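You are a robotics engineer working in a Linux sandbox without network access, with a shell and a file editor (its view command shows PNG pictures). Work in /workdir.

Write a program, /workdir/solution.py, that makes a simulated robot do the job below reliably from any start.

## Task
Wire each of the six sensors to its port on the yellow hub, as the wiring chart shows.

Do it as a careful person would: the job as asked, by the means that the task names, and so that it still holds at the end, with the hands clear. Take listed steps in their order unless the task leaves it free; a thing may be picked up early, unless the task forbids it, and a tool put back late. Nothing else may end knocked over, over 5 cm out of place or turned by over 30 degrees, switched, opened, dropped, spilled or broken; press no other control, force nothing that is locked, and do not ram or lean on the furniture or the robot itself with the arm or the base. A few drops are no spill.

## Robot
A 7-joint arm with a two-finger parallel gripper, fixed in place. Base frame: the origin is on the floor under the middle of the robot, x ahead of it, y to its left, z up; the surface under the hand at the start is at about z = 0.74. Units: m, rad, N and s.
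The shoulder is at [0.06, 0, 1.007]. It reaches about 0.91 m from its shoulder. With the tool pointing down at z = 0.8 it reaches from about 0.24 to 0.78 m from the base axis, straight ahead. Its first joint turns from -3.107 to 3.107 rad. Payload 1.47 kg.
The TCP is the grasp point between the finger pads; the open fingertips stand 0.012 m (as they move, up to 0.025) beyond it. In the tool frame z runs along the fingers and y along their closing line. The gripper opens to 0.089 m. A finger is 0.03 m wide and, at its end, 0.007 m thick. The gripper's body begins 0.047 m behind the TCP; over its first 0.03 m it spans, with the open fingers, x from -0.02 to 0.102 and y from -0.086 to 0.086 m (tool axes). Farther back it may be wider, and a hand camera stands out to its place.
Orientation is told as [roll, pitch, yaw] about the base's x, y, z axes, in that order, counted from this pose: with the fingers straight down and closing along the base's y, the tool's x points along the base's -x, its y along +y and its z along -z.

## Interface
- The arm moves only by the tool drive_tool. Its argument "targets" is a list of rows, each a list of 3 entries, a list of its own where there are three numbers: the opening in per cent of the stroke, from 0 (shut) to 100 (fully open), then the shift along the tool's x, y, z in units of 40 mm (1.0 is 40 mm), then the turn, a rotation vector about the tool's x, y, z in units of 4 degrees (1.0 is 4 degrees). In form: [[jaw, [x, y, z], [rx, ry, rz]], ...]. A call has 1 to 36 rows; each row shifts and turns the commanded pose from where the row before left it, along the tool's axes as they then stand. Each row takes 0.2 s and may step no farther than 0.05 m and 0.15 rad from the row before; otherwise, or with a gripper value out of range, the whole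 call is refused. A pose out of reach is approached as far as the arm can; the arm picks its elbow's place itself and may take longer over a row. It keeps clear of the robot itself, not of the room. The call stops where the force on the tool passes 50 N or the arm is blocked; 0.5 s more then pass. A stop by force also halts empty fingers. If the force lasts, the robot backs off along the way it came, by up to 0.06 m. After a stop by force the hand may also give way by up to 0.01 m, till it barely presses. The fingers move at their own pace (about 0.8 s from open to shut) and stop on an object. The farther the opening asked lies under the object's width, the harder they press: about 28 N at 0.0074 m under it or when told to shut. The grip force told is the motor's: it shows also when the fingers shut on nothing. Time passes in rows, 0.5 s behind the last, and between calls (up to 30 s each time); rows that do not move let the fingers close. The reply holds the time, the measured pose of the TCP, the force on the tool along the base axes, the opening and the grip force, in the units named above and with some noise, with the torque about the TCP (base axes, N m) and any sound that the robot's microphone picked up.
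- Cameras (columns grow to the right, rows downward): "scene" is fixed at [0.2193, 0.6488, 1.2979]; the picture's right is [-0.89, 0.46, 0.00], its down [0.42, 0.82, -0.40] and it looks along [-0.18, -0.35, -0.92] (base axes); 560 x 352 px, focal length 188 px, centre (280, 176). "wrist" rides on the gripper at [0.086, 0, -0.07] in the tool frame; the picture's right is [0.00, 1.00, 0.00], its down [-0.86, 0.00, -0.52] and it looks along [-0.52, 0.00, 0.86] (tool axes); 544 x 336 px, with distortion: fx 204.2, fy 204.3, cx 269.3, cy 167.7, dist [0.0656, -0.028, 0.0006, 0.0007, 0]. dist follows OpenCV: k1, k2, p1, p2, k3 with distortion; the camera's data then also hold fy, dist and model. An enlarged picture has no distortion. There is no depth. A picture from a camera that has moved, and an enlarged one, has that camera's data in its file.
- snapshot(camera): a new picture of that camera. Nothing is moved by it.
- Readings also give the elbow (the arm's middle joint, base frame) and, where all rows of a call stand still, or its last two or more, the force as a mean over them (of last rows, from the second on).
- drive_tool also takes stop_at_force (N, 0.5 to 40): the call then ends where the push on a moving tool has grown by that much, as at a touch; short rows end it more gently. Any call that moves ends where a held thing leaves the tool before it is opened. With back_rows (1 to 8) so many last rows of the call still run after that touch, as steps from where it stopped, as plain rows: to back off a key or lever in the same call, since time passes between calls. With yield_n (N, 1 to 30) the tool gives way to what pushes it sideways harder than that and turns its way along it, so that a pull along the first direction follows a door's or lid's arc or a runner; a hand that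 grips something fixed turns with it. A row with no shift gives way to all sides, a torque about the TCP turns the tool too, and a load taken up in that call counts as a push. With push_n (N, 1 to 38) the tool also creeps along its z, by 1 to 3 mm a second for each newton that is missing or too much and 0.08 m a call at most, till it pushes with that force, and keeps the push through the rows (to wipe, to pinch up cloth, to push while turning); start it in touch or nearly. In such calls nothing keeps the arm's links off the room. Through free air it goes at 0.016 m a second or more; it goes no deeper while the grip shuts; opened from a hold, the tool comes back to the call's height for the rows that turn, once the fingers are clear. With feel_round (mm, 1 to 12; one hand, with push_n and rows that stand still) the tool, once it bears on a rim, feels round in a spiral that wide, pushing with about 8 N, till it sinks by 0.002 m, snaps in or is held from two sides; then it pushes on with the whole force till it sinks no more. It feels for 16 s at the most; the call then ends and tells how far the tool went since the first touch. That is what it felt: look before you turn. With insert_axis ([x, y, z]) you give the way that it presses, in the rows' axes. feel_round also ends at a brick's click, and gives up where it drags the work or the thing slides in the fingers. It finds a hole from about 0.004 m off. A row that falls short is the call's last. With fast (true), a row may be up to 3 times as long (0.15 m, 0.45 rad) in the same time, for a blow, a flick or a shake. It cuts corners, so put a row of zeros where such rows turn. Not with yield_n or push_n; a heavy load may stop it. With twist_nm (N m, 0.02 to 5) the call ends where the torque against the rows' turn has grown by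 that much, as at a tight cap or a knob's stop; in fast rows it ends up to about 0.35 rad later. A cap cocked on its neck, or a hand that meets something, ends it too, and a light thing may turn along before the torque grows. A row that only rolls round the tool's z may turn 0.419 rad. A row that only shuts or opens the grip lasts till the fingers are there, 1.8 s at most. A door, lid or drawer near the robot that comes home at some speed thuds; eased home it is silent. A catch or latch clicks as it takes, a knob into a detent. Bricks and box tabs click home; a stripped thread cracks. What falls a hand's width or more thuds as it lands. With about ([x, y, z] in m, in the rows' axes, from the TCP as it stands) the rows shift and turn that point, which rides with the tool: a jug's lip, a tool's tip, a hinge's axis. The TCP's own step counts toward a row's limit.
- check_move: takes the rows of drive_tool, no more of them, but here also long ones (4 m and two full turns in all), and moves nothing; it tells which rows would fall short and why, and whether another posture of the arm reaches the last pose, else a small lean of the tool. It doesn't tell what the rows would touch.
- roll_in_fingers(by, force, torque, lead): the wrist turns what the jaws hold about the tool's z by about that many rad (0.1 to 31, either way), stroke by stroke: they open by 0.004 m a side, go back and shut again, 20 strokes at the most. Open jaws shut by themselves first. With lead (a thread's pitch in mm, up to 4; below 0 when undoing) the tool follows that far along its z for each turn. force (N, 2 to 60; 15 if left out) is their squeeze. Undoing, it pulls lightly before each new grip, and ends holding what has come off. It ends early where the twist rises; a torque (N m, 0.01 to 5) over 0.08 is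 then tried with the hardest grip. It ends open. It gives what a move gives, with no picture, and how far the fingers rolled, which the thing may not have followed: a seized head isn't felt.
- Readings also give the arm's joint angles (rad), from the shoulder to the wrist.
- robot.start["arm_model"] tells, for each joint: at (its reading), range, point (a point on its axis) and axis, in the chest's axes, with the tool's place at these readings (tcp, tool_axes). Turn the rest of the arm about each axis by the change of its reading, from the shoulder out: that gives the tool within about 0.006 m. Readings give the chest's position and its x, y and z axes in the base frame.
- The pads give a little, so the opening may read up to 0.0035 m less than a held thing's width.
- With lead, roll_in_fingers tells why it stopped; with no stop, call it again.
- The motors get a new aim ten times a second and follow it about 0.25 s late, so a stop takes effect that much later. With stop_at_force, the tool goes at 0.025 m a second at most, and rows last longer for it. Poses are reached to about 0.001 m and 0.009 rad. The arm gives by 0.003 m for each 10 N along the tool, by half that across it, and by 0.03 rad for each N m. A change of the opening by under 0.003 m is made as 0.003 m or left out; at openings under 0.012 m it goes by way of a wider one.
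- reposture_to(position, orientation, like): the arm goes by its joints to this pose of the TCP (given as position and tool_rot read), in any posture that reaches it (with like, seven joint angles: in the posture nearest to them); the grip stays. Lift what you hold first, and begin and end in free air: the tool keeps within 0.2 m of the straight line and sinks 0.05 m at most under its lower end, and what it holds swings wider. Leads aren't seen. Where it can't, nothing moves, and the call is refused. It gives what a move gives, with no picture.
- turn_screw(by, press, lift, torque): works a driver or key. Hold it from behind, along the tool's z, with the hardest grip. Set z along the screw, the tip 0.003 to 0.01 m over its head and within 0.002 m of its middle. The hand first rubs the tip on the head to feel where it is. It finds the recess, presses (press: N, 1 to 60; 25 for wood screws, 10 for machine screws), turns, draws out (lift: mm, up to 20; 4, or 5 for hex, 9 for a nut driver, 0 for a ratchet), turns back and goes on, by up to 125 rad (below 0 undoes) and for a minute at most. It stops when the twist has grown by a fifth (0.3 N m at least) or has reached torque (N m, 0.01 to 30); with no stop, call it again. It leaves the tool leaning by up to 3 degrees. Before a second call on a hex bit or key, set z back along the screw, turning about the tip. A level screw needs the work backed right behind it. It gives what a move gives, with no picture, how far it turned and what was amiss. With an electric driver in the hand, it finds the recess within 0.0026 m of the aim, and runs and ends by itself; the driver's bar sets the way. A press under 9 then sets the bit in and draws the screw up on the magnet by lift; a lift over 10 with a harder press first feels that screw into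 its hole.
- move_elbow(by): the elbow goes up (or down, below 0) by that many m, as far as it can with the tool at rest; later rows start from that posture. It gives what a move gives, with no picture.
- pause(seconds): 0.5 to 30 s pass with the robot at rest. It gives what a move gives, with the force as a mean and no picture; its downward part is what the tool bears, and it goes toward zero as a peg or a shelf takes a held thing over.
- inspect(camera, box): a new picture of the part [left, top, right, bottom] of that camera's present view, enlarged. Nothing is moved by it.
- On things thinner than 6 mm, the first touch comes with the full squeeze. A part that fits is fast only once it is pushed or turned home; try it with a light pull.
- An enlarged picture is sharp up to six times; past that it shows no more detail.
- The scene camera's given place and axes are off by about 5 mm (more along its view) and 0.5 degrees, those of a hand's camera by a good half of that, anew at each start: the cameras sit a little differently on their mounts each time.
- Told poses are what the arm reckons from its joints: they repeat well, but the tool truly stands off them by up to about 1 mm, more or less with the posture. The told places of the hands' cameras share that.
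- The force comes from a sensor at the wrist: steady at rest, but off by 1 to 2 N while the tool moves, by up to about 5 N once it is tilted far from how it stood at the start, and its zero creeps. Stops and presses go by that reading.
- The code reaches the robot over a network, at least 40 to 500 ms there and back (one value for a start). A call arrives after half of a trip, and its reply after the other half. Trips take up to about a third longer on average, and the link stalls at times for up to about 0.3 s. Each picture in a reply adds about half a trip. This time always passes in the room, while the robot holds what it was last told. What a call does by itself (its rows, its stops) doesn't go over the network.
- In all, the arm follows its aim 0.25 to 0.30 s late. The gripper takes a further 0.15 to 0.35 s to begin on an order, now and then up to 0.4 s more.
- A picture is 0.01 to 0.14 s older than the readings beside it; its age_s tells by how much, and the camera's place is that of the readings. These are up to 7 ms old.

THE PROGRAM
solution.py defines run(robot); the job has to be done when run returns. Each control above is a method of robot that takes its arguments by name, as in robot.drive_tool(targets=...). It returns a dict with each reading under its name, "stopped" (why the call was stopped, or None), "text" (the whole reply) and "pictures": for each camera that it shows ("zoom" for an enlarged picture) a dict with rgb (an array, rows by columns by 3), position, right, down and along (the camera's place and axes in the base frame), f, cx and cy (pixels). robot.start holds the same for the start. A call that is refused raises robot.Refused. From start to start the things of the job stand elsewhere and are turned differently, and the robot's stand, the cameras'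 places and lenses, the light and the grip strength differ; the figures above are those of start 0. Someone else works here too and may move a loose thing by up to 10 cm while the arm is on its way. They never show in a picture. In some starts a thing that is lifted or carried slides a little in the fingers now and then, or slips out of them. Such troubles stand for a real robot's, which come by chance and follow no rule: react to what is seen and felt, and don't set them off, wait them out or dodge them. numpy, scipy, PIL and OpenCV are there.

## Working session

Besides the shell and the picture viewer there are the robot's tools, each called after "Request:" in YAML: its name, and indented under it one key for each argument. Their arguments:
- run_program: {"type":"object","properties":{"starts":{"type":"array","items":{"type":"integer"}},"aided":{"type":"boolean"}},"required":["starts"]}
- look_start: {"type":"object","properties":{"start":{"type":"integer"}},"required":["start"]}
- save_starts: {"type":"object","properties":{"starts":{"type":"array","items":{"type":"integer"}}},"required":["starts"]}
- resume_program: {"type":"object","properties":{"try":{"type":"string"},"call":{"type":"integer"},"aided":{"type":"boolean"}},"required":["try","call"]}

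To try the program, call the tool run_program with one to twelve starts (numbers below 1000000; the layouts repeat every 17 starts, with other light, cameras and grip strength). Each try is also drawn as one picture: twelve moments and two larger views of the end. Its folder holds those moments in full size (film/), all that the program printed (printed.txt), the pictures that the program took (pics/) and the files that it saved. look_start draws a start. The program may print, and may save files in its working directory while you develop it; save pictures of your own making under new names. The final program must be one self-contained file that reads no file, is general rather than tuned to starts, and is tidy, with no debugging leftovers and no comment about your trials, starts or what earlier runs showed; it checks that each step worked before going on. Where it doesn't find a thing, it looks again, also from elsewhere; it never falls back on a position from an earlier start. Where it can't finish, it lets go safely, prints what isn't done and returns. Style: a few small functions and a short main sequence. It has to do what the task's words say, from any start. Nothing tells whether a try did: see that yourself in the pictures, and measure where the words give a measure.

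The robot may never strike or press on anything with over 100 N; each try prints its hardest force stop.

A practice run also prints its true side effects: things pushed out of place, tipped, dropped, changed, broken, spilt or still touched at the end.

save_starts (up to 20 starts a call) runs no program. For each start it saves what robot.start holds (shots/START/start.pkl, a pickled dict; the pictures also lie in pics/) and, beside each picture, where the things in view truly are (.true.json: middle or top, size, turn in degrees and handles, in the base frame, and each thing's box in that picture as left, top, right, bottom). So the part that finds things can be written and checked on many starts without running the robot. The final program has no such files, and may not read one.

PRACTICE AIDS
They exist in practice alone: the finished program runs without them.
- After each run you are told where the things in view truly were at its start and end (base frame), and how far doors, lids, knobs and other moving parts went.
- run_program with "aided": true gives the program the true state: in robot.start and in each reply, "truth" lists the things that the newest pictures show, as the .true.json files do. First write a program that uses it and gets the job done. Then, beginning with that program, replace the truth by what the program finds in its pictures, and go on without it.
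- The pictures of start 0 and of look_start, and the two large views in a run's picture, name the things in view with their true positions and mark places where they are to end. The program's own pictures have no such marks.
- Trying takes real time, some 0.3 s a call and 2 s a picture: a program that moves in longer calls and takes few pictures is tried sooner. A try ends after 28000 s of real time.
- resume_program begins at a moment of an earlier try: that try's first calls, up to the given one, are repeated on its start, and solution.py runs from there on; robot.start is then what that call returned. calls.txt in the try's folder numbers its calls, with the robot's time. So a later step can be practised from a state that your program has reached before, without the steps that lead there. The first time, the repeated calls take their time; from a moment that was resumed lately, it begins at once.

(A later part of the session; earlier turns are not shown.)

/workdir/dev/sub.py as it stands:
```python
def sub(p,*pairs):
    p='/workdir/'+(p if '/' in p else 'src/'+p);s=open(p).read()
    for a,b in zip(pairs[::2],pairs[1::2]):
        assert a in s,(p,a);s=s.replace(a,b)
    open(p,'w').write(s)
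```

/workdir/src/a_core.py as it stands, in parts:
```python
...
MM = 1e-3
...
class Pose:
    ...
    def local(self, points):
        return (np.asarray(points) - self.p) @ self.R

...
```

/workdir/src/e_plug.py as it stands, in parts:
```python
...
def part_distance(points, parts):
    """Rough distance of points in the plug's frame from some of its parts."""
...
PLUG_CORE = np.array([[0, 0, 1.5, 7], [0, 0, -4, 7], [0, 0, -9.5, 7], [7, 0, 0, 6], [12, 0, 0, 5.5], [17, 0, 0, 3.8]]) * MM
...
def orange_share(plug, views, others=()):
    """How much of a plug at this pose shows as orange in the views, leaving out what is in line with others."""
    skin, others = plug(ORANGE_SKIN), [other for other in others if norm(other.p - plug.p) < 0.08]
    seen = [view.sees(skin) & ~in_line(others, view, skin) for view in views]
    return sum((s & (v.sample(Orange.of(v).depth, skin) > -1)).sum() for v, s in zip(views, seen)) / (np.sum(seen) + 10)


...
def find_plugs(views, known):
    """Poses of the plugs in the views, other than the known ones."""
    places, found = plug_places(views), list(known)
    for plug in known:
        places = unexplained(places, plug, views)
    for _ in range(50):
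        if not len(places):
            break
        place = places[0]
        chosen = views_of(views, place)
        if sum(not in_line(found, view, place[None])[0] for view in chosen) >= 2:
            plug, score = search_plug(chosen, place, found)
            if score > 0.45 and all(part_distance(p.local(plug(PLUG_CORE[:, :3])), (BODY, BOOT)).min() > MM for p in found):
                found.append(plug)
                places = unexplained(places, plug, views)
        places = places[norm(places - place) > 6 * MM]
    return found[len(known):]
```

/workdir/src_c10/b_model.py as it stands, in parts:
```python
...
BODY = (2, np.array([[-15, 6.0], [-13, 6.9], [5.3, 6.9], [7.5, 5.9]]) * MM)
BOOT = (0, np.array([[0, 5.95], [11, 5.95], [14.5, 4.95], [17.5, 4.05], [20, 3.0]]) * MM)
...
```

View /workdir/v/m.png

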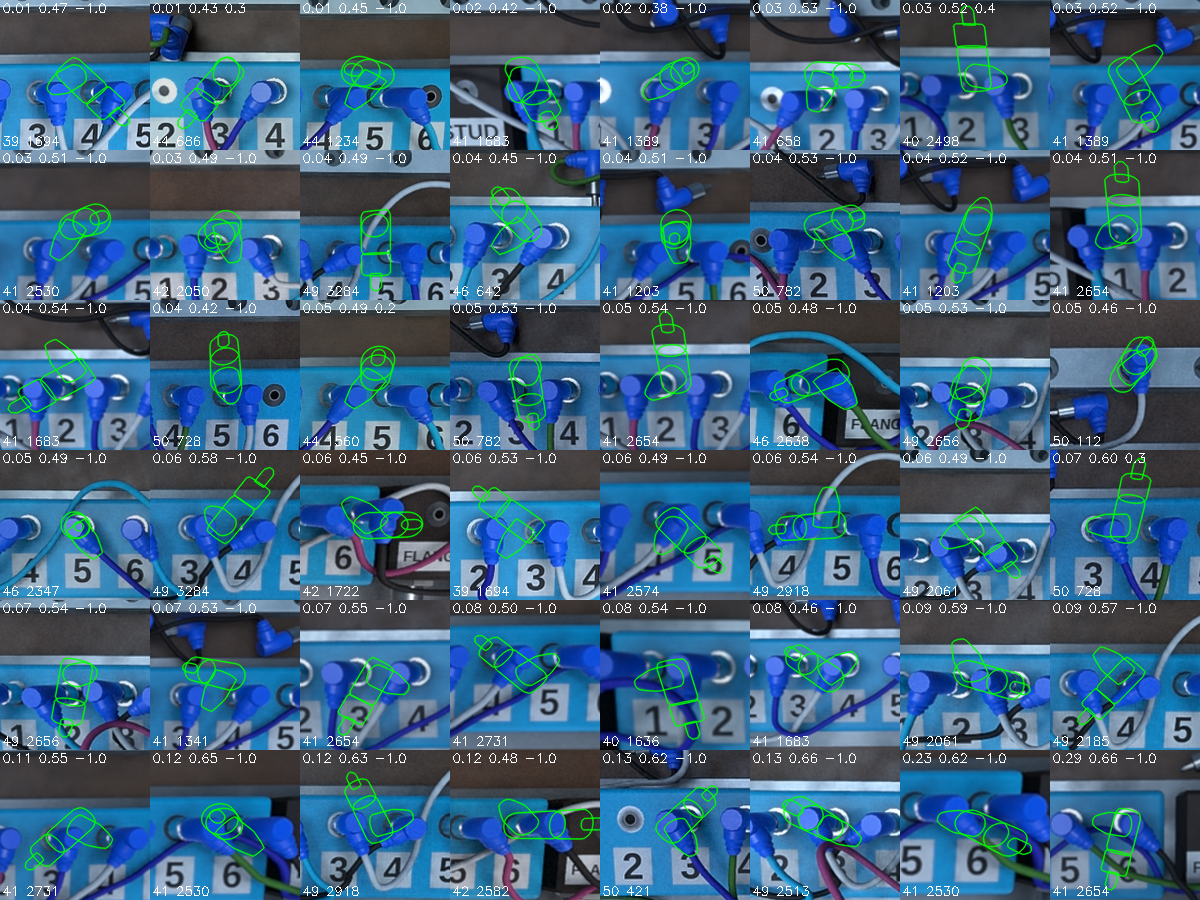

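```bash
cd /workdir; cat > /tmp/e.py <<'E'
exec(open('/workdir/dev/sub.py').read())
sub('src/e_plug.py','''            if score > 0.45 and all(part_distance(p.local(plug(PLUG_CORE[:, :3])), (BODY, BOOT)).min() > MM for p in found):
''','''            if (score > 0.45 and orange_share(plug, chosen, found) > 0.5
                    and all(part_distance(p.local(plug(PLUG_CORE[:, :3])), (BODY, BOOT)).min() > MM for p in found)):
''')
E
cat dev/sub.py; python /tmp/e.py; grep -n "orange_share" src/*.py; cat src/j_bench.py src/k_act.py
```

```text
def sub(p,*pairs):
    p='/workdir/'+(p if '/' in p else 'src/'+p);s=open(p).read()
    for a,b in zip(pairs[::2],pairs[1::2]):
        assert a in s,(p,a);s=s.replace(a,b)
    open(p,'w').write(s)
src/e_plug.py:231:def orange_share(plug, views, others=()):
src/e_plug.py:259:            if (score > 0.45 and orange_share(plug, chosen, found) > 0.5
src/j_bench.py:86:                if orange_share(plug, seen) < 0.4 or refine_plug(plug, seen, others)[0].p[2] > plug.p[2] + 5 * MM:
src/k_act.py:61:        if orange_share(thing, views) < 0.55 or norm(thing.p - grasp.plug.p) > 6 * MM:


# ---------------------------------------------------------------- looking at the bench

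CLEAR = 0.17
HOME_DEPTH = 13.3 * MM
# Places for the camera, each with the x at which it looks and the pitch of the hand.
STANDPOINTS = np.array([(0, y, 0.03, 0.45) for y in (-0.33, -0.11, 0.11, 0.33)]
                       + [(0.18, y, 0.16, 0.45) for y in (-0.37, -0.19, 0, 0.19, 0.37)]
                       + [(0.09, y, -0.02, 0.2) for y in (-0.22, 0, 0.22)]
                       + [(-0.06, y, -0.135, 0.1) for y in (-0.24, 0, 0.24)]
                       + [(-0.15, y, -0.145, 0.25) for y in (-0.36, -0.12, 0.12, 0.36)])


class Bench:
    """The arm and its camera at the board, and what is known of the job."""

    def __init__(self, robot):
        self.robot, self.arm = robot, Arm(robot)
        self.eyes = Eyes(robot, self.arm)
        self.white, self.wiring = None, []
        self.seated, self.colours, self.depths, self.tried = {}, {}, {}, []
        self.rest = None

    def stand_at(self, eye, spin=0.0, pitch=0.45, roll=0.0):
        """Bring the camera to a place, or as near to it as the arm reaches."""
        outward = self.arm.outward(eye)
        for shift, more_spin, more_pitch in grid(sorted(np.arange(-0.25, 0.15, 0.025), key=abs), [0, 0.5, -0.5], [0, 0.2, -0.2]):
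            R = turn(EZ * (np.pi + spin + more_spin)) @ DOWN @ turn(EY * (pitch + more_pitch)) @ turn(EX * roll)
            pose = Pose(eye + shift * outward - R @ self.eyes.seat.p, R)
            if self.arm.reaches(pose):
                self.arm.travel(pose, CLEAR)
                return self.arm.raise_elbow()

    def look_round(self, interest=None, aside=0.0):
        """Views from so far aside of all standpoints, or of those that show some places of interest."""
        left = [stand for stand in STANDPOINTS if interest is None
                or ((np.abs(interest[:, 0] - stand[2]) < 0.14) & (np.abs(interest[:, 1] - stand[1]) < 0.28)).any()]
        self.arm.jaw, views = FULL_OPENING, []
        while left:
            x, y, aim, pitch = left.pop(norm(np.array(left)[:, :2] - self.arm.pose.p[:2]).argmin())
            self.stand_at(np.array([x, y + aside, 0.29]), pitch=pitch)
            views += [self.eyes.look_at([aim, np.clip(y + side, -0.32, 0.32), 0], 1.7) for side in (-0.13, 0.13)]
        return views

    def settle_in(self, aside):
        """Find the board and how the camera sits on the hand; gives the views taken for that, from so far aside."""
        self.arm.frame = find_board(View(self.robot.snapshot(camera="scene")["pictures"]["scene"]))
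        self.arm.jaw = FULL_OPENING
        self.arm.raise_elbow()
        self.stand_at(np.array([0.1, aside, 0.38]), pitch=0.3)
        self.arm.frame = find_board(self.eyes.look_at([0.05, 0, 0], 1.05).placed(ORIGIN, ORIGIN))
        views = []
        for side in (-1, 1):
            self.stand_at(np.array([0.06, aside + 0.1 * side, 0.28]), 1.3 * side, -0.1, -0.25 * side)
            views += [self.eyes.look_at([0.03, side * y, 0.03], 2.2) for y in (0.07, -0.06)]
        views += self.look_round(HOLES)
        self.arm.frame, self.eyes.mount = calibrate(views, self.arm.frame)
        self.white = label_white(views)
        return views

    def learn_wiring(self, board_views):
        for eye, spin in (([0.02, 0, 0.42], 3.0), ([-0.03, 0.05, 0.46], -2.9), ([0, -0.05, 0.38], 2.8)):
            self.stand_at(np.array(eye), spin, -0.8)
            try:
                self.wiring = read_chart(self.eyes.look_at(CHART([0, -0.14, 0]), 1.1), board_views)
                return
            except Setback as setback:
                print("Looking again:", setback)
        raise Setback("the chart could not be read")

    def felt_home(self, socket):
        """Whether the fingers, if they have pressed on the plug in a socket, got as deep as on the others."""
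        usual = np.median([HOME_DEPTH, HOME_DEPTH, *self.depths.values()])
        return -MM < self.depths.get(socket, usual) - usual < 2.5 * MM

    def check_seated(self, views):
        """Note how the seated plugs are turned now, and forget those that are not home."""
        self.seated = {socket: plug for socket, plug in self.seated.items() if self.felt_home(socket)}
        for socket, plug in list(self.seated.items()):
            seen, others = views_of(views, plug.p), [other for other in self.seated.values() if other is not plug]
            if len(seen) >= 2:
                eyes, rays = outline_rays(seen, plug.p, 110, others)
                turned = [plug_over(socket, heading, HOME) for heading in np.arange(-np.pi, np.pi, 0.07)]
                plug = self.seated[socket] = max(turned, key=lambda t: np.exp(-(silhouette(t, eyes, rays)[0] / MM) ** 2).sum())
                if orange_share(plug, seen) < 0.4 or refine_plug(plug, seen, others)[0].p[2] > plug.p[2] + 5 * MM:
                    del self.seated[socket]

    def scene_in(self, views):
        self.check_seated(views)
        known = {plug: self.colours[socket] for socket, plug in self.seated.items()}
        plugs = list(known) + find_plugs(views, list(known))
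        scene = Scene(views, plugs, find_leads(views, self.white, plugs, known))
        for view in views:
            view.cache.clear()
        return scene


# ---------------------------------------------------------------- taking hold

def close_looks(bench, hover, target):
    """Two views of a target, the second from the pose above the grasp."""
    arm, views = bench.arm, []
    asides = [hover.moved(side * 0.05 * hover.R[:, 1] + 0.02 * EZ) for side in (1, -1)]
    asides = [pose for pose in asides if arm.reaches(pose)]
    for pose in sorted(asides, key=lambda pose: -pose.p[0])[:1] + [hover]:
        if not arm.travel(pose, 0 if views else CLEAR):
            raise Setback("the hand was stopped on its way")
        views.append(bench.eyes.look_at(target, 3))
    return views


def cord_shift(bench, views, lead, index):
    """How far a piece of cord lies from where it was traced."""
    piece = lead.cord[max(0, index - 3):index + 4]
    frame = axes_from(piece[-1] - piece[0], EZ)
    steps = np.linspace(-1, 1, 31) * np.interp(piece[:, 2].mean(), [0.03, 0.12], [6 * MM, 18 * MM])
    shifts = grid(steps, steps, [0]) @ frame.T
    field = CordField(views, stack([solid_depth(view, ()) for view in views]), bench.white, lead.colour, piece[:, 2].mean())
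    merit = field((shifts[:, None] + piece).reshape(-1, 3)).reshape(len(shifts), -1).mean(1)
    if merit.max() < 0.1:
        raise Setback("the cord is not where it was")
    good = merit > merit.max() - 0.1
    return shifts[good][norm(shifts[good]).argmin()]


def colour_fits(bench, views, plug):
    """How well each colour suits the cord at a plug's boot."""
    solid = stack([solid_depth(view, [plug]) for view in views])
    return [boot_fit(CordField(views, solid, bench.white, colour, plug.p[2]), plug) for colour in range(len(COLOURS))]


def go_down(arm, hand, to_table):
    """Go along the fingers to a pose, and on from there till they touch if it is one on the table."""
    idle = arm.force[2]
    if not arm.move(hand.moved(-0.05 * hand.R[:, 2]), hand, stop_at_force=6) and hand.local(arm.pose.p)[2] < -5 * MM:
        raise Setback("the fingers met something")
    for _ in range(5):
        if arm.force[2] - idle > 2.5 or arm.pose.p[2] < hand.p[2] + (-3.5 if to_table else 0.7) * MM:
            break
        arm.shift(hand.R[:, 2] * MM)
    if arm.force[2] - idle > 10:
        arm.shift(-hand.R[:, 2] * 2.5 * MM)


def take(bench, scene, lead, grasp):
    """Look closely, go down and close on a cord, or on a plug and draw that free; gives its pose in the hand."""
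    arm, hand = bench.arm, grasp.hand
    arm.jaw = grasp.opening
    target = lead.cord[grasp.index] if grasp.plug is None else grasp.plug([0, 0, -0.008])
    views = close_looks(bench, hand.moved(-0.06 * hand.R[:, 2]), target)
    if grasp.plug is None:
        shift = cord_shift(bench, views, lead, grasp.index)
        thing, hand = Pose(target + shift, hand.R), hand.moved(shift)
    else:
        thing = refine_plug(grasp.plug, views, [p for p in scene.plugs if p is not grasp.plug])[0]
        if orange_share(thing, views) < 0.55 or norm(thing.p - grasp.plug.p) > 6 * MM:
            raise Setback("the plug is not where it was")
        fits = colour_fits(bench, views, thing)
        if max(fits) > max(1.0, fits[lead.colour] + 0.6):
            raise Setback("the plug is on another lead")
        yaw = turn_vector(thing.R @ grasp.plug.R.T) @ hand.R[:, 2]
        hand = hand.turned(hand.R[:, 2] * yaw, grasp.plug.p).moved(thing.p - grasp.plug.p)
    go_down(arm, hand.moved(EZ * max(0, 0.4 * MM - lowest_point(hand, grasp.opening))), lowest_point(grasp.hand, grasp.opening) < 4 * MM)
    arm.grip(0)
    bench.rest = arm.pose
    if abs(arm.opening - grasp.width) > 2.5 * MM:
        raise Setback("the fingers did not close on the thing")
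    held = arm.pose.inverse() @ thing
    if grasp.width == BODY_WIDTH:
        held = Pose(held.p * [1, 0, 1], axes_from(held.R[:, 2] * [1, 0, 1], held.R[:, 0]))
    if grasp.plug is not None:
        arm.shift(0.02 * EZ, step=4 * MM, stop_at_force=25)
    return held


def let_go(bench):
    arm, bench.rest = bench.arm, None
    arm.grip(arm.opening + 10 * MM)
    arm.shift(-0.06 * arm.pose.R[:, 2])


# ---------------------------------------------------------------- carrying

def carry(arm, *goals, insist=False):
    """Move what is held through some poses, stopping if its cord pulls; to insist is to try for the last pose once more."""
    width = arm.opening
    done = arm.move(*arm.route(*goals), stop_at_force=7) or (insist and arm.move(*arm.route(goals[-1]), stop_at_force=7))
    if arm.opening < 0.6 * width:
        raise Setback("the thing slipped out")
    if not done:
        raise Setback("the cord caught")


def tethered(poses, anchor, tether):
    """Poses drawn in to where a cord from an anchor, if there is one, lets the hand go."""
    if anchor is None:
        return poses
    return [pose.moved(unit(anchor - pose.p) * max(0, norm(anchor - pose.p) - tether)) for pose in poses]


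def lift_free(arm, end, tail, R, anchor=None, tether=0.0):
    """Lift what is held till the tail of its cord, which ends at a place, hangs free."""
    here = arm.pose
    poses = [upright(here.p, min(0.15, tail + 0.05), here.R), upright([min(end[0], 0.1), end[1]], tail + 0.11, R)]
    carry(arm, here.moved(-0.03 * here.R[:, 2]), *map(arm.within_reach, tethered(poses, anchor, tether)), insist=anchor is None)


def land(arm, spot, tail, goal, anchor=None, tether=0.0):
    """Set the end of the hanging tail down at a spot, and pay the cord out on the way to a goal."""
    middle = upright(spot + 0.6 * (goal.p - spot), max(0.6 * tail, goal.p[2]), goal.R)
    poses = tethered([upright(spot, tail + 0.11, goal.R), upright(spot, 0.78 * tail, goal.R), middle, goal], anchor, tether)
    carry(arm, *map(arm.within_reach, poses))


def lay(bench, end, tail, start, goal):
    """Lift a loose lead free, lay its tail from a start, and let go at a goal."""
    arm = bench.arm
    lift_free(arm, end, tail, goal.R)
    bench.rest = arm.within_reach(goal)
    land(arm, start, tail, bench.rest.moved(0.012 * EZ))
    arm.move(bench.rest, stop_at_force=3)
    let_go(bench)


def put_down(bench):
    """After a setback: set down what is held at its place of rest, and take the hand clear."""
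    arm, rest = bench.arm, bench.rest
    if rest is not None and arm.opening > 1.5 * MM:
        if norm(arm.pose.p - rest.p) > 5 * MM:
            height = min(0.14, max(arm.pose.p[2], rest.p[2] + 0.04) + 0.5 * norm((arm.pose.p - rest.p)[:2]))
            arm.travel(rest.moved(EZ * 0.045), height, stop_at_force=10)
            arm.shift(-0.043 * EZ, stop_at_force=3)
        let_go(bench)
    elif arm.pose.p[2] < CLEAR - 0.05:
        arm.grip(max(arm.jaw, 12 * MM))
        arm.shift(-0.05 * arm.pose.R[:, 2])
    bench.rest = None


# ---------------------------------------------------------------- putting a plug in

def roll_upright(arm, held, wall):
    """Roll the held plug in the fingers till its pin points down; gives its new pose in the hand."""
    hands, plugs = roll_path(held, wall)
    away = wall.R[:, 0]
    carry(arm, hands[0].moved(6 * MM * away + 0.04 * EZ), hands[0].moved(6 * MM * away))
    turned = arm.move(*hands, stop_at_force=14)
    held = arm.pose.inverse() @ plugs[-1]
    arm.shift(5 * MM * away + 0.01 * EZ)
    if not turned or arm.opening < BOOT_WIDTH - 1.5 * MM:
        raise Setback("the plug did not turn")
    return held


def measure_held(bench, held):
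    """The pose of the held plug in the hand, from a close view."""
    hand = bench.arm.pose
    plug, found = fit_held(hand @ held, bench.eyes.look_at((hand @ held)([0, 0, -0.015]), 4))
    if found < 0.42 or bench.arm.opening < BOOT_WIDTH - 1.5 * MM:
        raise Setback("the plug is not well in the hand")
    return hand.inverse() @ plug


def line_up(bench, held, socket, heading):
    """Bring the held plug's pin just over a socket; gives the plug's pose in the hand."""
    for gap in (15 * MM, 4 * MM, 4 * MM, 4 * MM):
        if angle_between(held.R[:, 2], -EZ) > 0.8:
            raise Setback("the plug has turned in the fingers")
        carry(bench.arm, plug_over(socket, heading, gap) @ held.inverse())
        before, held = held, measure_held(bench, held)
        if norm(before(PIN_TIP) - held(PIN_TIP)) < MM and gap < 5 * MM:
            break
    return held


def press(arm, ready, most):
    """Press straight down from a pose, harder and harder, and ease off again; gives whether it clicked and how far it went."""
    arm.move(ready)
    idle, depths, clicked = arm.force[2], [0.0], False
    while not clicked and arm.force[2] - idle < most and len(depths) < 12 and depths[-1] < 0.015:
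        arm.move(ready.moved(-EZ * (depths[-1] + 5 * MM)), step=2.5 * MM)
        depths.append(ready.p[2] - arm.pose.p[2])
        clicked = "snap" in arm.reply["text"]
        if arm.force[2] - idle > 10 and depths[-1] < min(6 * MM, depths[-2] + 0.8 * MM):
            break
    arm.shift(EZ * max(0, arm.force[2] - idle) * 0.5 * MM)
    return clicked, depths[-1]


def push_home(bench, socket):
    """Press with the shut fingers on the cap of a plug that stands in a socket, and note how deep they get; True if it is home."""
    arm = bench.arm
    ready = Pose(plug_over(socket, 0, HOME)(CAP) + (TIP_Z + 12 * MM) * EZ, turn(EZ * np.pi) @ DOWN)
    arm.travel(ready.moved(0.06 * EZ), CLEAR)
    arm.grip(0)
    if arm.opening > 1.5 * MM or not arm.move(ready, stop_at_force=6):
        raise Setback("the fingers met something")
    clicked, depth = press(arm, ready, 28)
    bench.depths[socket] = press(arm, ready, 28)[1] if clicked else depth
    arm.move(ready.moved(0.06 * EZ))
    return bench.felt_home(socket)


def push_in(bench, held, socket, heading):
    """Push the held plug into a socket and let go; True if it is home."""
    arm = bench.arm
    for _ in range(3):
        held = line_up(bench, held, socket, heading)
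        ready = plug_over(socket, heading, 3 * MM) @ held.inverse()
        clicked, depth = press(arm, ready, 21)
        if clicked or (depth > 6 * MM and stands_in(arm.pose @ measure_held(bench, held), socket)):
            let_go(bench)
            return clicked or push_home(bench, socket)
        carry(arm, ready.moved(0.01 * EZ))
    raise Setback("the plug did not find the socket")
```

```bash
cd /workdir; cat src/l_job.py src/m_run.py; cat dev/main.py dev/cfg.py dev/build.sh
```

```text
# ---------------------------------------------------------------- the steps of the job

TAIL = CORD_LENGTH + 0.035
MOST_STEPS = 120


def seat(bench, lead, socket, home):
    if not home:
        raise Setback("the plug did not click in")
    bench.seated[socket], bench.colours[socket] = plug_over(socket, 0, HOME), lead.colour
    bench.depths.pop(socket, None)


def approach(arm, above, anchor):
    """Poses up to one above a socket; where the cord from an anchor has much slack, they hang it out to the robot's side."""
    poses = [arm.pose.moved(EZ * max(0, above.p[2] - arm.pose.p[2])), above]
    if anchor is not None and norm(above.p - anchor) < 0.17:
        poses.insert(1, tethered([above.moved([-0.05, 0, 0.2])], anchor, TETHER - 0.04)[0])
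    return tethered(poses, anchor, TETHER)


def plug_in(bench, scene, lead, grasp, socket, partner):
    """Take a plug and put it into a socket; gives the places where its lead should then lie."""
    if socket not in bench.seated and stands_in(grasp.plug, socket):
        return seat(bench, lead, socket, push_home(bench, socket))
    arm, balls = bench.arm, scene.without(lead, bench.seated.get(partner)).obstacles(SOCKETS[socket], 1)
    anchor = cord_root(bench.seated[partner]) if partner in bench.seated else None
    held = take(bench, scene, lead, grasp)
    bench.seated.pop(socket, None)
    wall = best_wall(arm, balls, held, socket, anchor)
    first = plug_over(socket, 0, 0) @ held.inverse() if wall is None else roll_path(held, wall)[0][0]
    here, over, places = arm.pose, upright(first.p, 0.15, first.R), [SOCKETS[socket], SOCKETS[partner]]
    if anchor is None:
        spot = landing_spot(balls, [first.p, plug_over(socket, 0, HOME).p], partner)
        lift_free(arm, lead.cord[-1 if grasp.plug is lead.plugs[0] else 0], TAIL, over.R)
        bench.rest = arm.within_reach(upright(best_lane(arm, balls, 0, spot)[1], 0.03, over.R))
        land(arm, spot, TAIL, over)
        places.append(spot)
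    else:
        poses = [here.moved(-0.03 * here.R[:, 2]), upright(here.p, 0.15, here.R), over]
        carry(arm, *tethered(poses, anchor, max(TETHER - 0.015, norm(here.p - anchor) - 0.02)))
    if wall is not None:
        held = roll_upright(arm, measure_held(bench, held), wall)
    heading = best_heading(arm, balls, held, socket, partner)
    carry(arm, *approach(arm, plug_over(socket, heading, 0.055) @ held.inverse(), anchor))
    seat(bench, lead, socket, push_in(bench, held, socket, heading))
    return np.array(places)


def lay_plug(bench, scene, lead, grasp):
    """Take a loose lead by a plug and lay it flat on the free table."""
    far_end = lead.cord[-1 if grasp.plug is lead.plugs[0] else 0]
    start, finish = best_lane(bench.arm, scene.without(lead).obstacles(np.zeros(3), 1), TAIL, far_end)
    lay(bench, far_end, TAIL, start, laid_flat(take(bench, scene, lead, grasp), finish, start - finish))


def straighten(bench, scene, lead, grasp, socket, partner):
    """Pull a half wired lead straight by its loose plug, and lay that flat; gives the places where it should then lie."""
    arm, anchor = bench.arm, bench.seated[partner].p
    finish = drawn_end(scene.without(lead).obstacles(anchor, 1), anchor, lead.cord[-1], SOCKETS[socket])
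    way = unit((finish - anchor) * [1, 1, 0])
    held = take(bench, scene, lead, grasp)
    goal = laid_flat(held, finish, turn(EZ * arm.free_turn(unwinding(lead, -way), finish)) @ grasp.plug.R[:, 0])
    here, height = arm.pose, max(arm.pose.p[2] + 0.02, 0.06 if lead.cord[-1, 0] < -0.07 else 0.15)
    poses = [here.moved(-0.02 * here.R[:, 2]), upright(here.p, height, here.R), upright(here.p, height, goal.R)]
    carry(arm, *tethered(poses, anchor, max(0.24, norm(here.p - anchor) - 0.02)))
    bench.rest = goal.moved(-0.1 * way)
    carry(arm, upright(bench.rest.p, height, goal.R), bench.rest.moved(0.012 * EZ))
    arm.move(goal.moved(6 * MM * EZ + 0.025 * way), step=3 * MM, stop_at_force=4)
    PROBE(arm, anchor)
    arm.move(goal.moved(way * ((arm.pose.p - goal.p) @ way - 0.012)), stop_at_force=4)
    let_go(bench)
    return np.array([anchor, SOCKETS[socket], finish])


def lay_out(bench, scene, lead, grasp):
    """Pinch a loose lead's cord and lay it flat on the free table."""
    lengths = np.array([grasp.index, len(lead.cord) - 1 - grasp.index]) * CORD_STEP
    end, tail = lengths.argmax(), lengths.max() + 0.035
    start, finish = best_lane(bench.arm, scene.without(lead).obstacles(np.zeros(3), 1), tail, lead.cord[-end])
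    trailing = np.sign((lead.cord[grasp.index + 4 * end - 2] - lead.cord[grasp.index]) @ grasp.hand.R[:, 0])
    take(bench, scene, lead, grasp)
    lay(bench, lead.cord[-end], tail, start, Pose(finish + 0.045 * EZ, axes_from(-EZ, trailing * (start - finish))))


def bring_over(bench, scene, lead, grasp, socket, partner):
    """Pinch the cord of a half wired lead and lay its loose end on the free table; gives the places where it should then lie."""
    arm, anchor = bench.arm, bench.seated[partner].p
    tether, tail = grasp.index * CORD_STEP - 0.015, (len(lead.cord) - grasp.index) * CORD_STEP + 0.03
    finish = drawn_end(scene.without(lead).obstacles(anchor, 1), anchor, lead.cord[-1] * [0, 1, 0], SOCKETS[socket])
    trailing = np.sign((lead.cord[grasp.index + 2] - lead.cord[grasp.index]) @ grasp.hand.R[:, 0])
    spot = np.array([-0.21, anchor[1] + 0.6 * (finish[1] - anchor[1]), 0.047])
    goal = tethered([Pose(spot, axes_from(-EZ, trailing * (spot - anchor)))], anchor, tether)[0]
    take(bench, scene, lead, grasp)
    lift_free(arm, lead.cord[-1], tail, goal.R, anchor, tether)
    bench.rest = goal
    land(arm, finish, tail, goal, anchor, tether)
    let_go(bench)
    return np.array([anchor, SOCKETS[socket], goal.p, finish])


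def pull_aside(bench, scene, lead, grasp):
    """Draw a wired lead's cord off the sockets, to the robot's side."""
    arm = bench.arm
    take(bench, scene, lead, grasp)
    here = arm.pose
    arm.move(here.moved(0.01 * EZ), Pose([-0.11, here.p[1], max(here.p[2], 0.09)], here.R), stop_at_force=4)
    let_go(bench)


# ---------------------------------------------------------------- choosing the next step

class Step:
    """An action that begins with a grasp on a lead, and what it costs."""

    def __init__(self, action, lead, grasp, *sockets):
        self.action, self.lead, self.grasp, self.sockets = action, lead, grasp, sockets
        self.cost = grasp.cost


def cheapest(steps):
    return min(steps, key=lambda step: step.cost, default=Step(None, None, NO_GRASP))


def lead_balls(lead):
    return Scene([], lead.plugs, [lead]).obstacles(np.zeros(3), 1)


def cover(scene, lead):
    """How many other leads lie on a lead."""
    own, count = lead_balls(lead), 0
    for other in scene.leads:
        balls = lead_balls(other)
        i, j = np.nonzero(cdist(own[:, :2], balls[:, :2]) < own[:, 3:4] + balls[:, 3] + MM)
        count += other is not lead and (balls[j, 2] > own[i, 2]).any()
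    return count


def on_socket(balls, socket):
    return ((norm(balls[:, :2] - SOCKETS[socket, :2]) < balls[:, 3] + 7.5 * MM) & (balls[:, 2] < TOP + 0.05)).any()


def in_the_way(balls, pair):
    """How much some balls lie on a pair of sockets, or where the lead between them is to run."""
    low, high = np.sort(SOCKETS[list(pair), 1])
    between = (balls[:, 0] < 0.01) & (balls[:, 1] > low - 0.03) & (balls[:, 1] < high + 0.03)
    return 0.3 * between.sum() + 10 * any(on_socket(balls, socket) for socket in pair)


def mistrust(bench, lead, places, action):
    """A cost for each of some places on a lead, by how often an action has begun there, and on that lead at all."""
    tried = np.reshape([place for name, colour, place in bench.tried if (name, colour) == (action.__name__, lead.colour)], (-1, 3))
    return (cdist(np.reshape(places, (-1, 3)), tried) < 0.025).sum(1) + 0.25 * len(tried)


def shows_all(scene):
    return len(scene.views) == 2 * len(STANDPOINTS)


def is_loose(bench, lead):
    return not any(plug in bench.seated.values() for plug in lead.plugs)


def by_plug(bench, scene, lead, plug, action, *sockets):
    """The step that does an action with the grasp on a plug that suits it."""
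    site = Site(scene, lead, plug, None if action is plug_in else unwinding(lead) if action is straighten else 0.0)
    step = Step(action, lead, plug_grasp(bench.arm, site, plug), *sockets)
    under_fittings = box_distance(plug_balls(plug)[:, :3], FITTINGS[:2]).min() < 6 * MM
    near_boot = lead.clarity[norm(lead.cord - plug(BOOT_END)) < 0.03].mean()
    step.cost += mistrust(bench, lead, plug.p, action)[0] + 1.5 * under_fittings
    step.cost += 3 * max(0, 0.4 - near_boot) + 1.5 * max(0, site.hook - 1.5) * (action is plug_in)
    return step


def laying_out(bench, scene, lead):
    """The best step that takes a loose lead to the free table, by a plug or by its cord."""
    steps = [by_plug(bench, scene, lead, plug, lay_plug) for plug in lead.plugs]
    for step in steps:
        step.cost += 2
    if cheapest(steps).cost > 2.8:
        from_end = np.minimum(np.arange(len(lead.cord)), np.arange(len(lead.cord))[::-1])
        wish = 2.8 + 0.03 * np.abs(from_end - 12) + mistrust(bench, lead, lead.cord, lay_out)
        steps.append(Step(lay_out, lead, cord_grasp(bench.arm, scene, lead, wish)))
    return cheapest(steps)


def bringing_over(bench, scene, lead, socket, partner):
    index = np.arange(len(lead.cord))
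    wish = np.where(index < 20, np.inf, 2.5 + 0.002 * (index - 52) ** 2) + mistrust(bench, lead, lead.cord, bring_over)
    return Step(bring_over, lead, cord_grasp(bench.arm, scene, lead, wish), socket, partner)


def pulling_aside(bench, scene, lead, socket):
    """The best step that takes a plugged-in lead off a socket: by its cord, or else by drawing it out of its sensor."""
    wish = 15 * norm(lead.cord - SOCKETS[socket]) + 0.05 * np.abs(np.arange(len(lead.cord)) - len(lead.cord) / 2)
    steps = [Step(pull_aside, lead, cord_grasp(bench.arm, scene, lead, wish + 2 * mistrust(bench, lead, lead.cord, pull_aside)))]
    for sensor, port in bench.wiring:
        if bench.seated.get(sensor) in lead.plugs and bench.seated.get(port) in lead.plugs:
            lead.begin_at(bench.seated[port])
            steps.append(by_plug(bench, scene, lead, lead.plugs[1], straighten, sensor, port))
            steps[-1].cost += 3.5
    return cheapest(steps)


def clearing(bench, scene, step):
    """The step itself, or one that frees its socket if another lead lies on it."""
    for lead in scene.leads if step.action is plug_in else ():
        if lead is not step.lead and on_socket(lead_balls(lead), step.sockets[0]):
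            if is_loose(bench, lead):
                return laying_out(bench, scene, lead)
            return pulling_aside(bench, scene, lead, step.sockets[0])
    return step


def finish_lead(bench, scene, socket, partner):
    """The best step for the loose end of the lead that is in the partner socket; the last resort is to put the lead in anew."""
    lead = next((lead for lead in scene.leads if bench.seated[partner] in lead.plugs), None)
    if lead is None:
        return cheapest([])
    lead.begin_at(bench.seated[partner])
    steps = []
    if len(lead.plugs) == 2:
        steps = [by_plug(bench, scene, lead, lead.plugs[1], action, socket, partner) for action in (plug_in, straighten)]
        steps[0].cost += 2.5 * would_loop(bench.arm, lead, socket)
        steps[1].cost += 1.5
    if cheapest(steps).cost > 2.5:
        steps.append(bringing_over(bench, scene, lead, socket, partner))
        steps[-1].cost += 2 * (len(steps) > 1 and lead.cord[-1, 0] < -0.1)
    if cheapest(steps).cost > 4.5 and shows_all(scene):
        steps.append(by_plug(bench, scene, lead, lead.plugs[0], plug_in, partner, socket))
        steps[-1].cost += 4.5
    return cheapest(steps)


def begin_lead(bench, scene, pairs):
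    """The best step for the loose lead that is best taken next."""
    loose, options = [lead for lead in scene.leads if pairs and is_loose(bench, lead)], []
    for lead in loose:
        others = np.vstack([lead_balls(other) for other in loose if other is not lead] + [np.zeros((0, 5))])
        costs = [in_the_way(others, pair) + 4 * (norm(np.subtract(*SOCKETS[list(pair)])) < 0.15) + 5 * abs(SOCKETS[pair[0], 1])
                 for pair in pairs]
        on_board = min(3.0, 0.2 * (lead.cord[:, 0] < 0.015).sum())
        doubt = 3 * (len(lead.plugs) < 2) + 4 * max(0, 0.5 - lead.clarity.mean())
        options.append((min(costs) + 2 * cover(scene, lead) + doubt - on_board, lead, pairs[np.argmin(costs)]))
    best = cheapest([])
    for cost, lead, (sensor, port) in sorted(options, key=lambda option: option[0]):
        if cost < best.cost - 0.5:
            step = cheapest([by_plug(bench, scene, lead, plug, plug_in, port, sensor) for plug in lead.plugs])
            if step.cost > 2:
                step = cheapest([step, laying_out(bench, scene, lead)])
            step.cost += cost
            best = cheapest([best, step])
    return best


def choose_step(bench, scene):
    halves = [(a, b) for pair in bench.wiring for a, b in (pair, pair[::-1]) if b in bench.seated and a not in bench.seated]
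    step = cheapest([finish_lead(bench, scene, *half) for half in halves])
    if step.cost == np.inf and (not halves or shows_all(scene)):
        step = begin_lead(bench, scene, [pair for pair in bench.wiring if not set(pair) & set(bench.seated)])
    freeing = clearing(bench, scene, step)
    return freeing if freeing.cost < 6 else step


def next_step(bench, scene):
    """Do what brings the job on; gives the places to look at afterwards, or None for the whole bench."""
    step = choose_step(bench, scene)
    if step.cost == np.inf:
        raise Setback("nothing is seen that can be taken")
    grasp = step.grasp
    bench.tried.append((step.action.__name__, step.lead.colour, step.lead.cord[grasp.index] if grasp.plug is None else grasp.plug.p))
    places = step.action(bench, scene, step.lead, grasp, *step.sockets)
    if step.action is plug_in:
        bench.tried = [entry for entry in bench.tried if entry[1] != step.lead.colour]
    return places if sum(socket in bench.seated for socket in step.sockets) == 1 else None


def check_home(bench, sockets):
    """Press on the plugs in some sockets, striking each off the list."""
    while sockets:
        push_home(bench, sockets.pop())


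def wire_up(bench, views):
    """Step by step, till touch and a last look show all plugs home."""
    unchecked = []
    for count in range(MOST_STEPS):
        try:
            scene = bench.scene_in(views)
            if len(bench.seated) < len(SOCKETS):
                unchecked = sorted(range(len(SOCKETS)), key=lambda socket: SOCKETS[socket, 1])
                interest = next_step(bench, scene)
            elif unchecked:
                interest = check_home(bench, unchecked)
            else:
                return
        except (Setback, ValueError, bench.robot.Refused) as setback:
            print("Looking again:", setback)
            put_down(bench)
            interest = None
        views = bench.look_round(interest, 0.025 * (count % 3 - 1))
    raise Setback("the leads have been tried often enough")


# ---------------------------------------------------------------- the job

def get_ready(bench):
    """Find the board and read the chart, looking again from elsewhere if need be; gives the views of the board."""
    for aside in (0.0, 0.05, -0.05):
        try:
            views = bench.settle_in(aside)
            bench.learn_wiring(views)
            return views
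        except Setback as setback:
            print("Looking again:", setback)
            bench.arm.withdraw()
    raise Setback("the board or the chart could not be made out")


def report(bench):
    for sensor, port in bench.wiring:
        if not {sensor, port} <= set(bench.seated):
            print(f"Not done: sensor {sensor - len(PORTS) + 1} from the left is not wired to port {port + 1}.")


def run(robot):
    bench = Bench(robot)
    try:
        wire_up(bench, get_ready(bench))
        print("All six sensors are wired.")
    except (Setback, robot.Refused) as trouble:
        print("The job is not done:", trouble)
        put_down(bench)
        report(bench)
    bench.arm.withdraw()

exec(open('/workdir/dev/cfg.py').read())
B=[None]
class Enough(BaseException): pass
def N(): return B[0].robot.n
def keep(name,im): cv2.imwrite('d%04d_%s.jpg'%(N(),name),im)
def scene_pic(name,point=None,zoom=3):
    b=B[0];v=View(b.robot.start['pictures']['scene']).placed(b.arm.frame,ORIGIN)
    c=v.project(b.arm.pose.p if point is None else point);h=np.array([280,176])/zoom;c=np.clip(c,h,np.array([560,352])-h)
    keep(name,b.robot.inspect(camera='scene',box=np.r_[c-h,c+h].tolist())['pictures']['zoom']['rgb'][:,:,::-1])
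def wrapf(name,before=None,after=None):
    f=globals()[name]
    def g(*a,**k):
        if before: before(*a,**k)
        r=f(*a,**k)
        if after: after(r,*a,**k)
        return r
    globals()[name]=g
_look=Eyes.look_at;LAST=[]
def look(s,*a): v=_look(s,*a);LAST[:]=LAST[-1:]+[v];return v
Eyes.look_at=look
mm=lambda p:np.round(np.asarray(p)*1e3).astype(int).tolist()
STEP=[0]
def b_step(bench,scene):
    save(bench,scene);STEP[0]+=1
    LOG('== call',N(),'t=%.0f'%bench.robot.t,'real %.0f'%(time.time()-T0),'seated',sorted(bench.seated),'views',len(scene.views),'plugs',len(scene.plugs),' '.join('%s%d:%.2f'%(COLOURS[l.colour][0],len(l.plugs),l.clarity.mean()) for l in scene.leads))
    if STEP[0]>STEPS or time.time()-T0>globals().get('REAL',1e9): raise Enough()
wrapf('next_step',b_step)
def b_take(bench,scene,lead,g): LOG(' take',COLOURS[lead.colour],'cord %d'%g.index if g.plug is None else 'plug w%.0f roll %.2f'%(g.width*1e3,held_roll(g.hand.inverse()@g.plug)),'cost %.1f'%g.cost,'at',mm(g.hand.p),'z',g.hand.R[:,2].round(2))
def a_take(r,bench,scene,lead,g): keep('take',draw(LAST[-1],[] if g.plug is None else [bench.arm.pose@r],pts=(bench.arm.pose@r).p[None]));LOG('  down',N(),'F',bench.arm.force.round(1),'open %.1f'%(bench.arm.opening*1e3),'depth',((TIP_Z-r([[.008,0,0],[.02,0,0]])[:,2])*1e3).round(1))
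wrapf('take',b_take,a_take)
wrapf('lift_free',None,lambda r,arm,end,tail,*a:(scene_pic('hang',arm.pose.p-EZ*tail*.6,2) if PICS else 0))
wrapf('land',lambda arm,spot,tail,goal,*a:LOG(' land',N(),mm(spot),'->',mm(goal.p)))
def b_roll(arm,held,wall): LOG(' roll',N(),'wall',mm(wall.p[:2]),'roll %.2f'%held_roll(held))
wrapf('roll_upright',b_roll)
wrapf('push_in',lambda b,h,s,hd:LOG(' push',N(),'socket',s,'heading %.2f'%hd))
_fit=fit_held;FITS=[]
def fit_held(*a): r=_fit(*a);FITS.append(r);return r
_meas=measure_held
def measure_held(bench,held):
    FITS.clear()
    try: return _meas(bench,held)
    finally:
        p,f=max(FITS,key=lambda t:t[1]);h=bench.arm.pose.inverse()@p
        LOG('  held',N(),'found %.2f'%f,'tip moved',((h(PIN_TIP)-held(PIN_TIP))*1e3).round(1),'roll %.2f pitch %.2f'%(held_roll(h),h.R[2,0]),'x %.1f'%(h.p[0]*1e3),'depth',((TIP_Z-h([[.008,0,0],[.02,0,0]])[:,2])*1e3).round(1),'open %.1f'%(bench.arm.opening*1e3))
        keep('held',draw(LAST[-1],[p]))
SC=[None]
_si=Bench.scene_in
def scene_in(s,v):
    before=set(s.seated);SC[0]=_si(s,v)
    if before!=set(s.seated): LOG(' UNSEATED',before-set(s.seated))
    return SC[0]
Bench.scene_in=scene_in
wrapf('choose_step',None,lambda r,*a:LOG(' step',r.action and r.action.__name__,r.sockets,'%.1f'%r.cost))
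def PROBE(arm,anchor): LOG(' ran',N(),'reach %.0f'%(norm((arm.pose.p-anchor)[:2])*1e3),'F',arm.force.round(1));keep('ran',draw(B[0].eyes.look_at(arm.pose([0,0,.02]),2)))
def b_put(bench):
    import sys
    if not isinstance(sys.exc_info()[1],Setback): import traceback;LOG('EXC',traceback.format_exc())
    LOG(' SETBACK',N(),sys.exc_info()[1],'at',mm(bench.arm.pose.p),'F',bench.arm.force.round(1),'open %.1f'%(bench.arm.opening*1e3))
    if LAST: keep('last',draw(LAST[-1]))
    keep('fail',draw(bench.eyes.look_at(bench.arm.pose.p,1.3)));scene_pic('fail')
wrapf('put_down',b_put)
_run=run;_init=Bench.__init__
def init(s,r): _init(s,r);B[0]=s
Bench.__init__=init
_lw=Bench.learn_wiring
def lw(bench,views): _lw(bench,views);LOG('wiring',bench.wiring,bench.wiring==[(6,1),(7,3),(8,0),(9,5),(10,2),(11,4)]);keep('chart',draw(LAST[-1]))
Bench.learn_wiring=lw
def a_wire(r,bench,v): save(bench,SC[0]);LOG('DONE',N(),sorted(bench.seated));scene_pic('done',np.zeros(3),2)
wrapf('wire_up',None,a_wire)
wrapf('push_home',lambda b,s:LOG(' home',N(),s))
_print=print
def print(*a,**k):
    if k or not str(a[0]).startswith('Looking'): _print(*a,**k)
    elif not B[0].wiring: LOG(*a)
def run(robot):
    global T0
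    T0=time.time()
    try:
        if RESUME:
            key=min(RESUME,key=lambda k:abs(pickle.load(open('/workdir/runs/%s/st%04d.pkl'%k,'rb')).get('t',0)-robot.start['t']))
            bench,scene=restore(robot,*key);B[0]=bench;wire_up(bench,scene.views)
        else: _run(Counted(robot))
    except Enough: pass
    except Exception:
        import traceback;LOG(traceback.format_exc());print('EXC')
    print('seated',len(B[0].seated),'steps',STEP[0],'t %.0f real %.0f'%(B[0].robot.t,time.time()-T0))
_press=press
def press(arm,ready,most):
    out=[];f0=[]
    def note(reply):
        r=Arm.note(arm,reply);f0.append(arm.force);f=arm.frame.R.T@(arm.force-f0[0]);d=(arm.pose.p-ready.p)*1e3
        out.append('%.1f:%.0f'%(-d[2],f[2])+('(%.0f,%.0f|%.1f,%.1f)'%(*f[:2],*d[:2]) if 2<len(f0)<5 else ''))
        if len(f0)==1 and norm(d)>2: out.append('OFF %s joints %s'%(d.round(1),arm.joints.round(2)))
        return r
    arm.note=note
    try: r=_press(arm,ready,most)
    finally: del arm.note
    LOG('  press' if most<25 else '  cap',r[0],' '.join(out));return r
wrapf('colour_fits',None,lambda r,*a:LOG('  colours',np.round(r,1)))
STEPS=120;REAL=7000;PICS=0;RESUME=[]
#!/bin/bash
cd /workdir; cat src/[a-y]_*.py "$@" > solution.py; python3 -m py_compile solution.py && wc -l solution.py
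```

```bash
cd /workdir; echo 'STEPS=120;REAL=8500;PICS=0;RESUME=[]' > dev/cfg.py; dev/build.sh dev/util.py dev/main.py; cat dev/t24.py; time python dev/t24.py 036_start41,2530,x 036_start49,2061,x
```

```text
2367 solution.py
exec(open('/workdir/dev/load.py').read());exec(open('/workdir/dev/util.py').read())
for a in sys.argv[1:]:
    a=a.split(',');run,n=a[:2];b,sc=restore(None,run,int(n));t=time.time()
    if len(a)>2: sc=b.scene_in(sc.views)
    st=choose_step(b,sc);g=st.grasp;s=''
    if g.plug is not None: s='w%.0f open %.0f d12 %.1f slope %.2f low %.1f hook %.1f roll %.2f'%(g.width*1e3,g.opening*1e3,depth_of(g.hand,g.plug(EX*.012)),g.hand.R[2,0],lowest_point(g.hand,g.opening)*1e3,Site(sc,st.lead,g.plug,None).hook,held_roll(g.hand.inverse()@g.plug))
    print(run,n,sorted(b.seated),st.action and st.action.__name__,st.lead and COLOURS[st.lead.colour],st.sockets,'%.2f grasp %.2f'%(st.cost,g.cost),g.index,s,'%.1fs'%(time.time()-t))
036_start41 2530 [0, 1, 2, 3, 4, 5, 6, 7, 8, 10, 11] straighten black (9, 5) 2.84 grasp 0.09 None w14 open 26 d12 11.0 slope 0.00 low -0.8 hook 1.1 roll 0.19 13.2s
036_start49 2061 [0, 1, 2, 3, 4, 6, 10, 11] plug_in black (7, 3) 1.48 grasp 0.62 None w8 open 32 d12 5.5 slope 0.01 low 47.7 hook 0.6 roll -1.50 11.9s
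real	0m25.612s
user	0m25.654s
sys	0m0.242s
```

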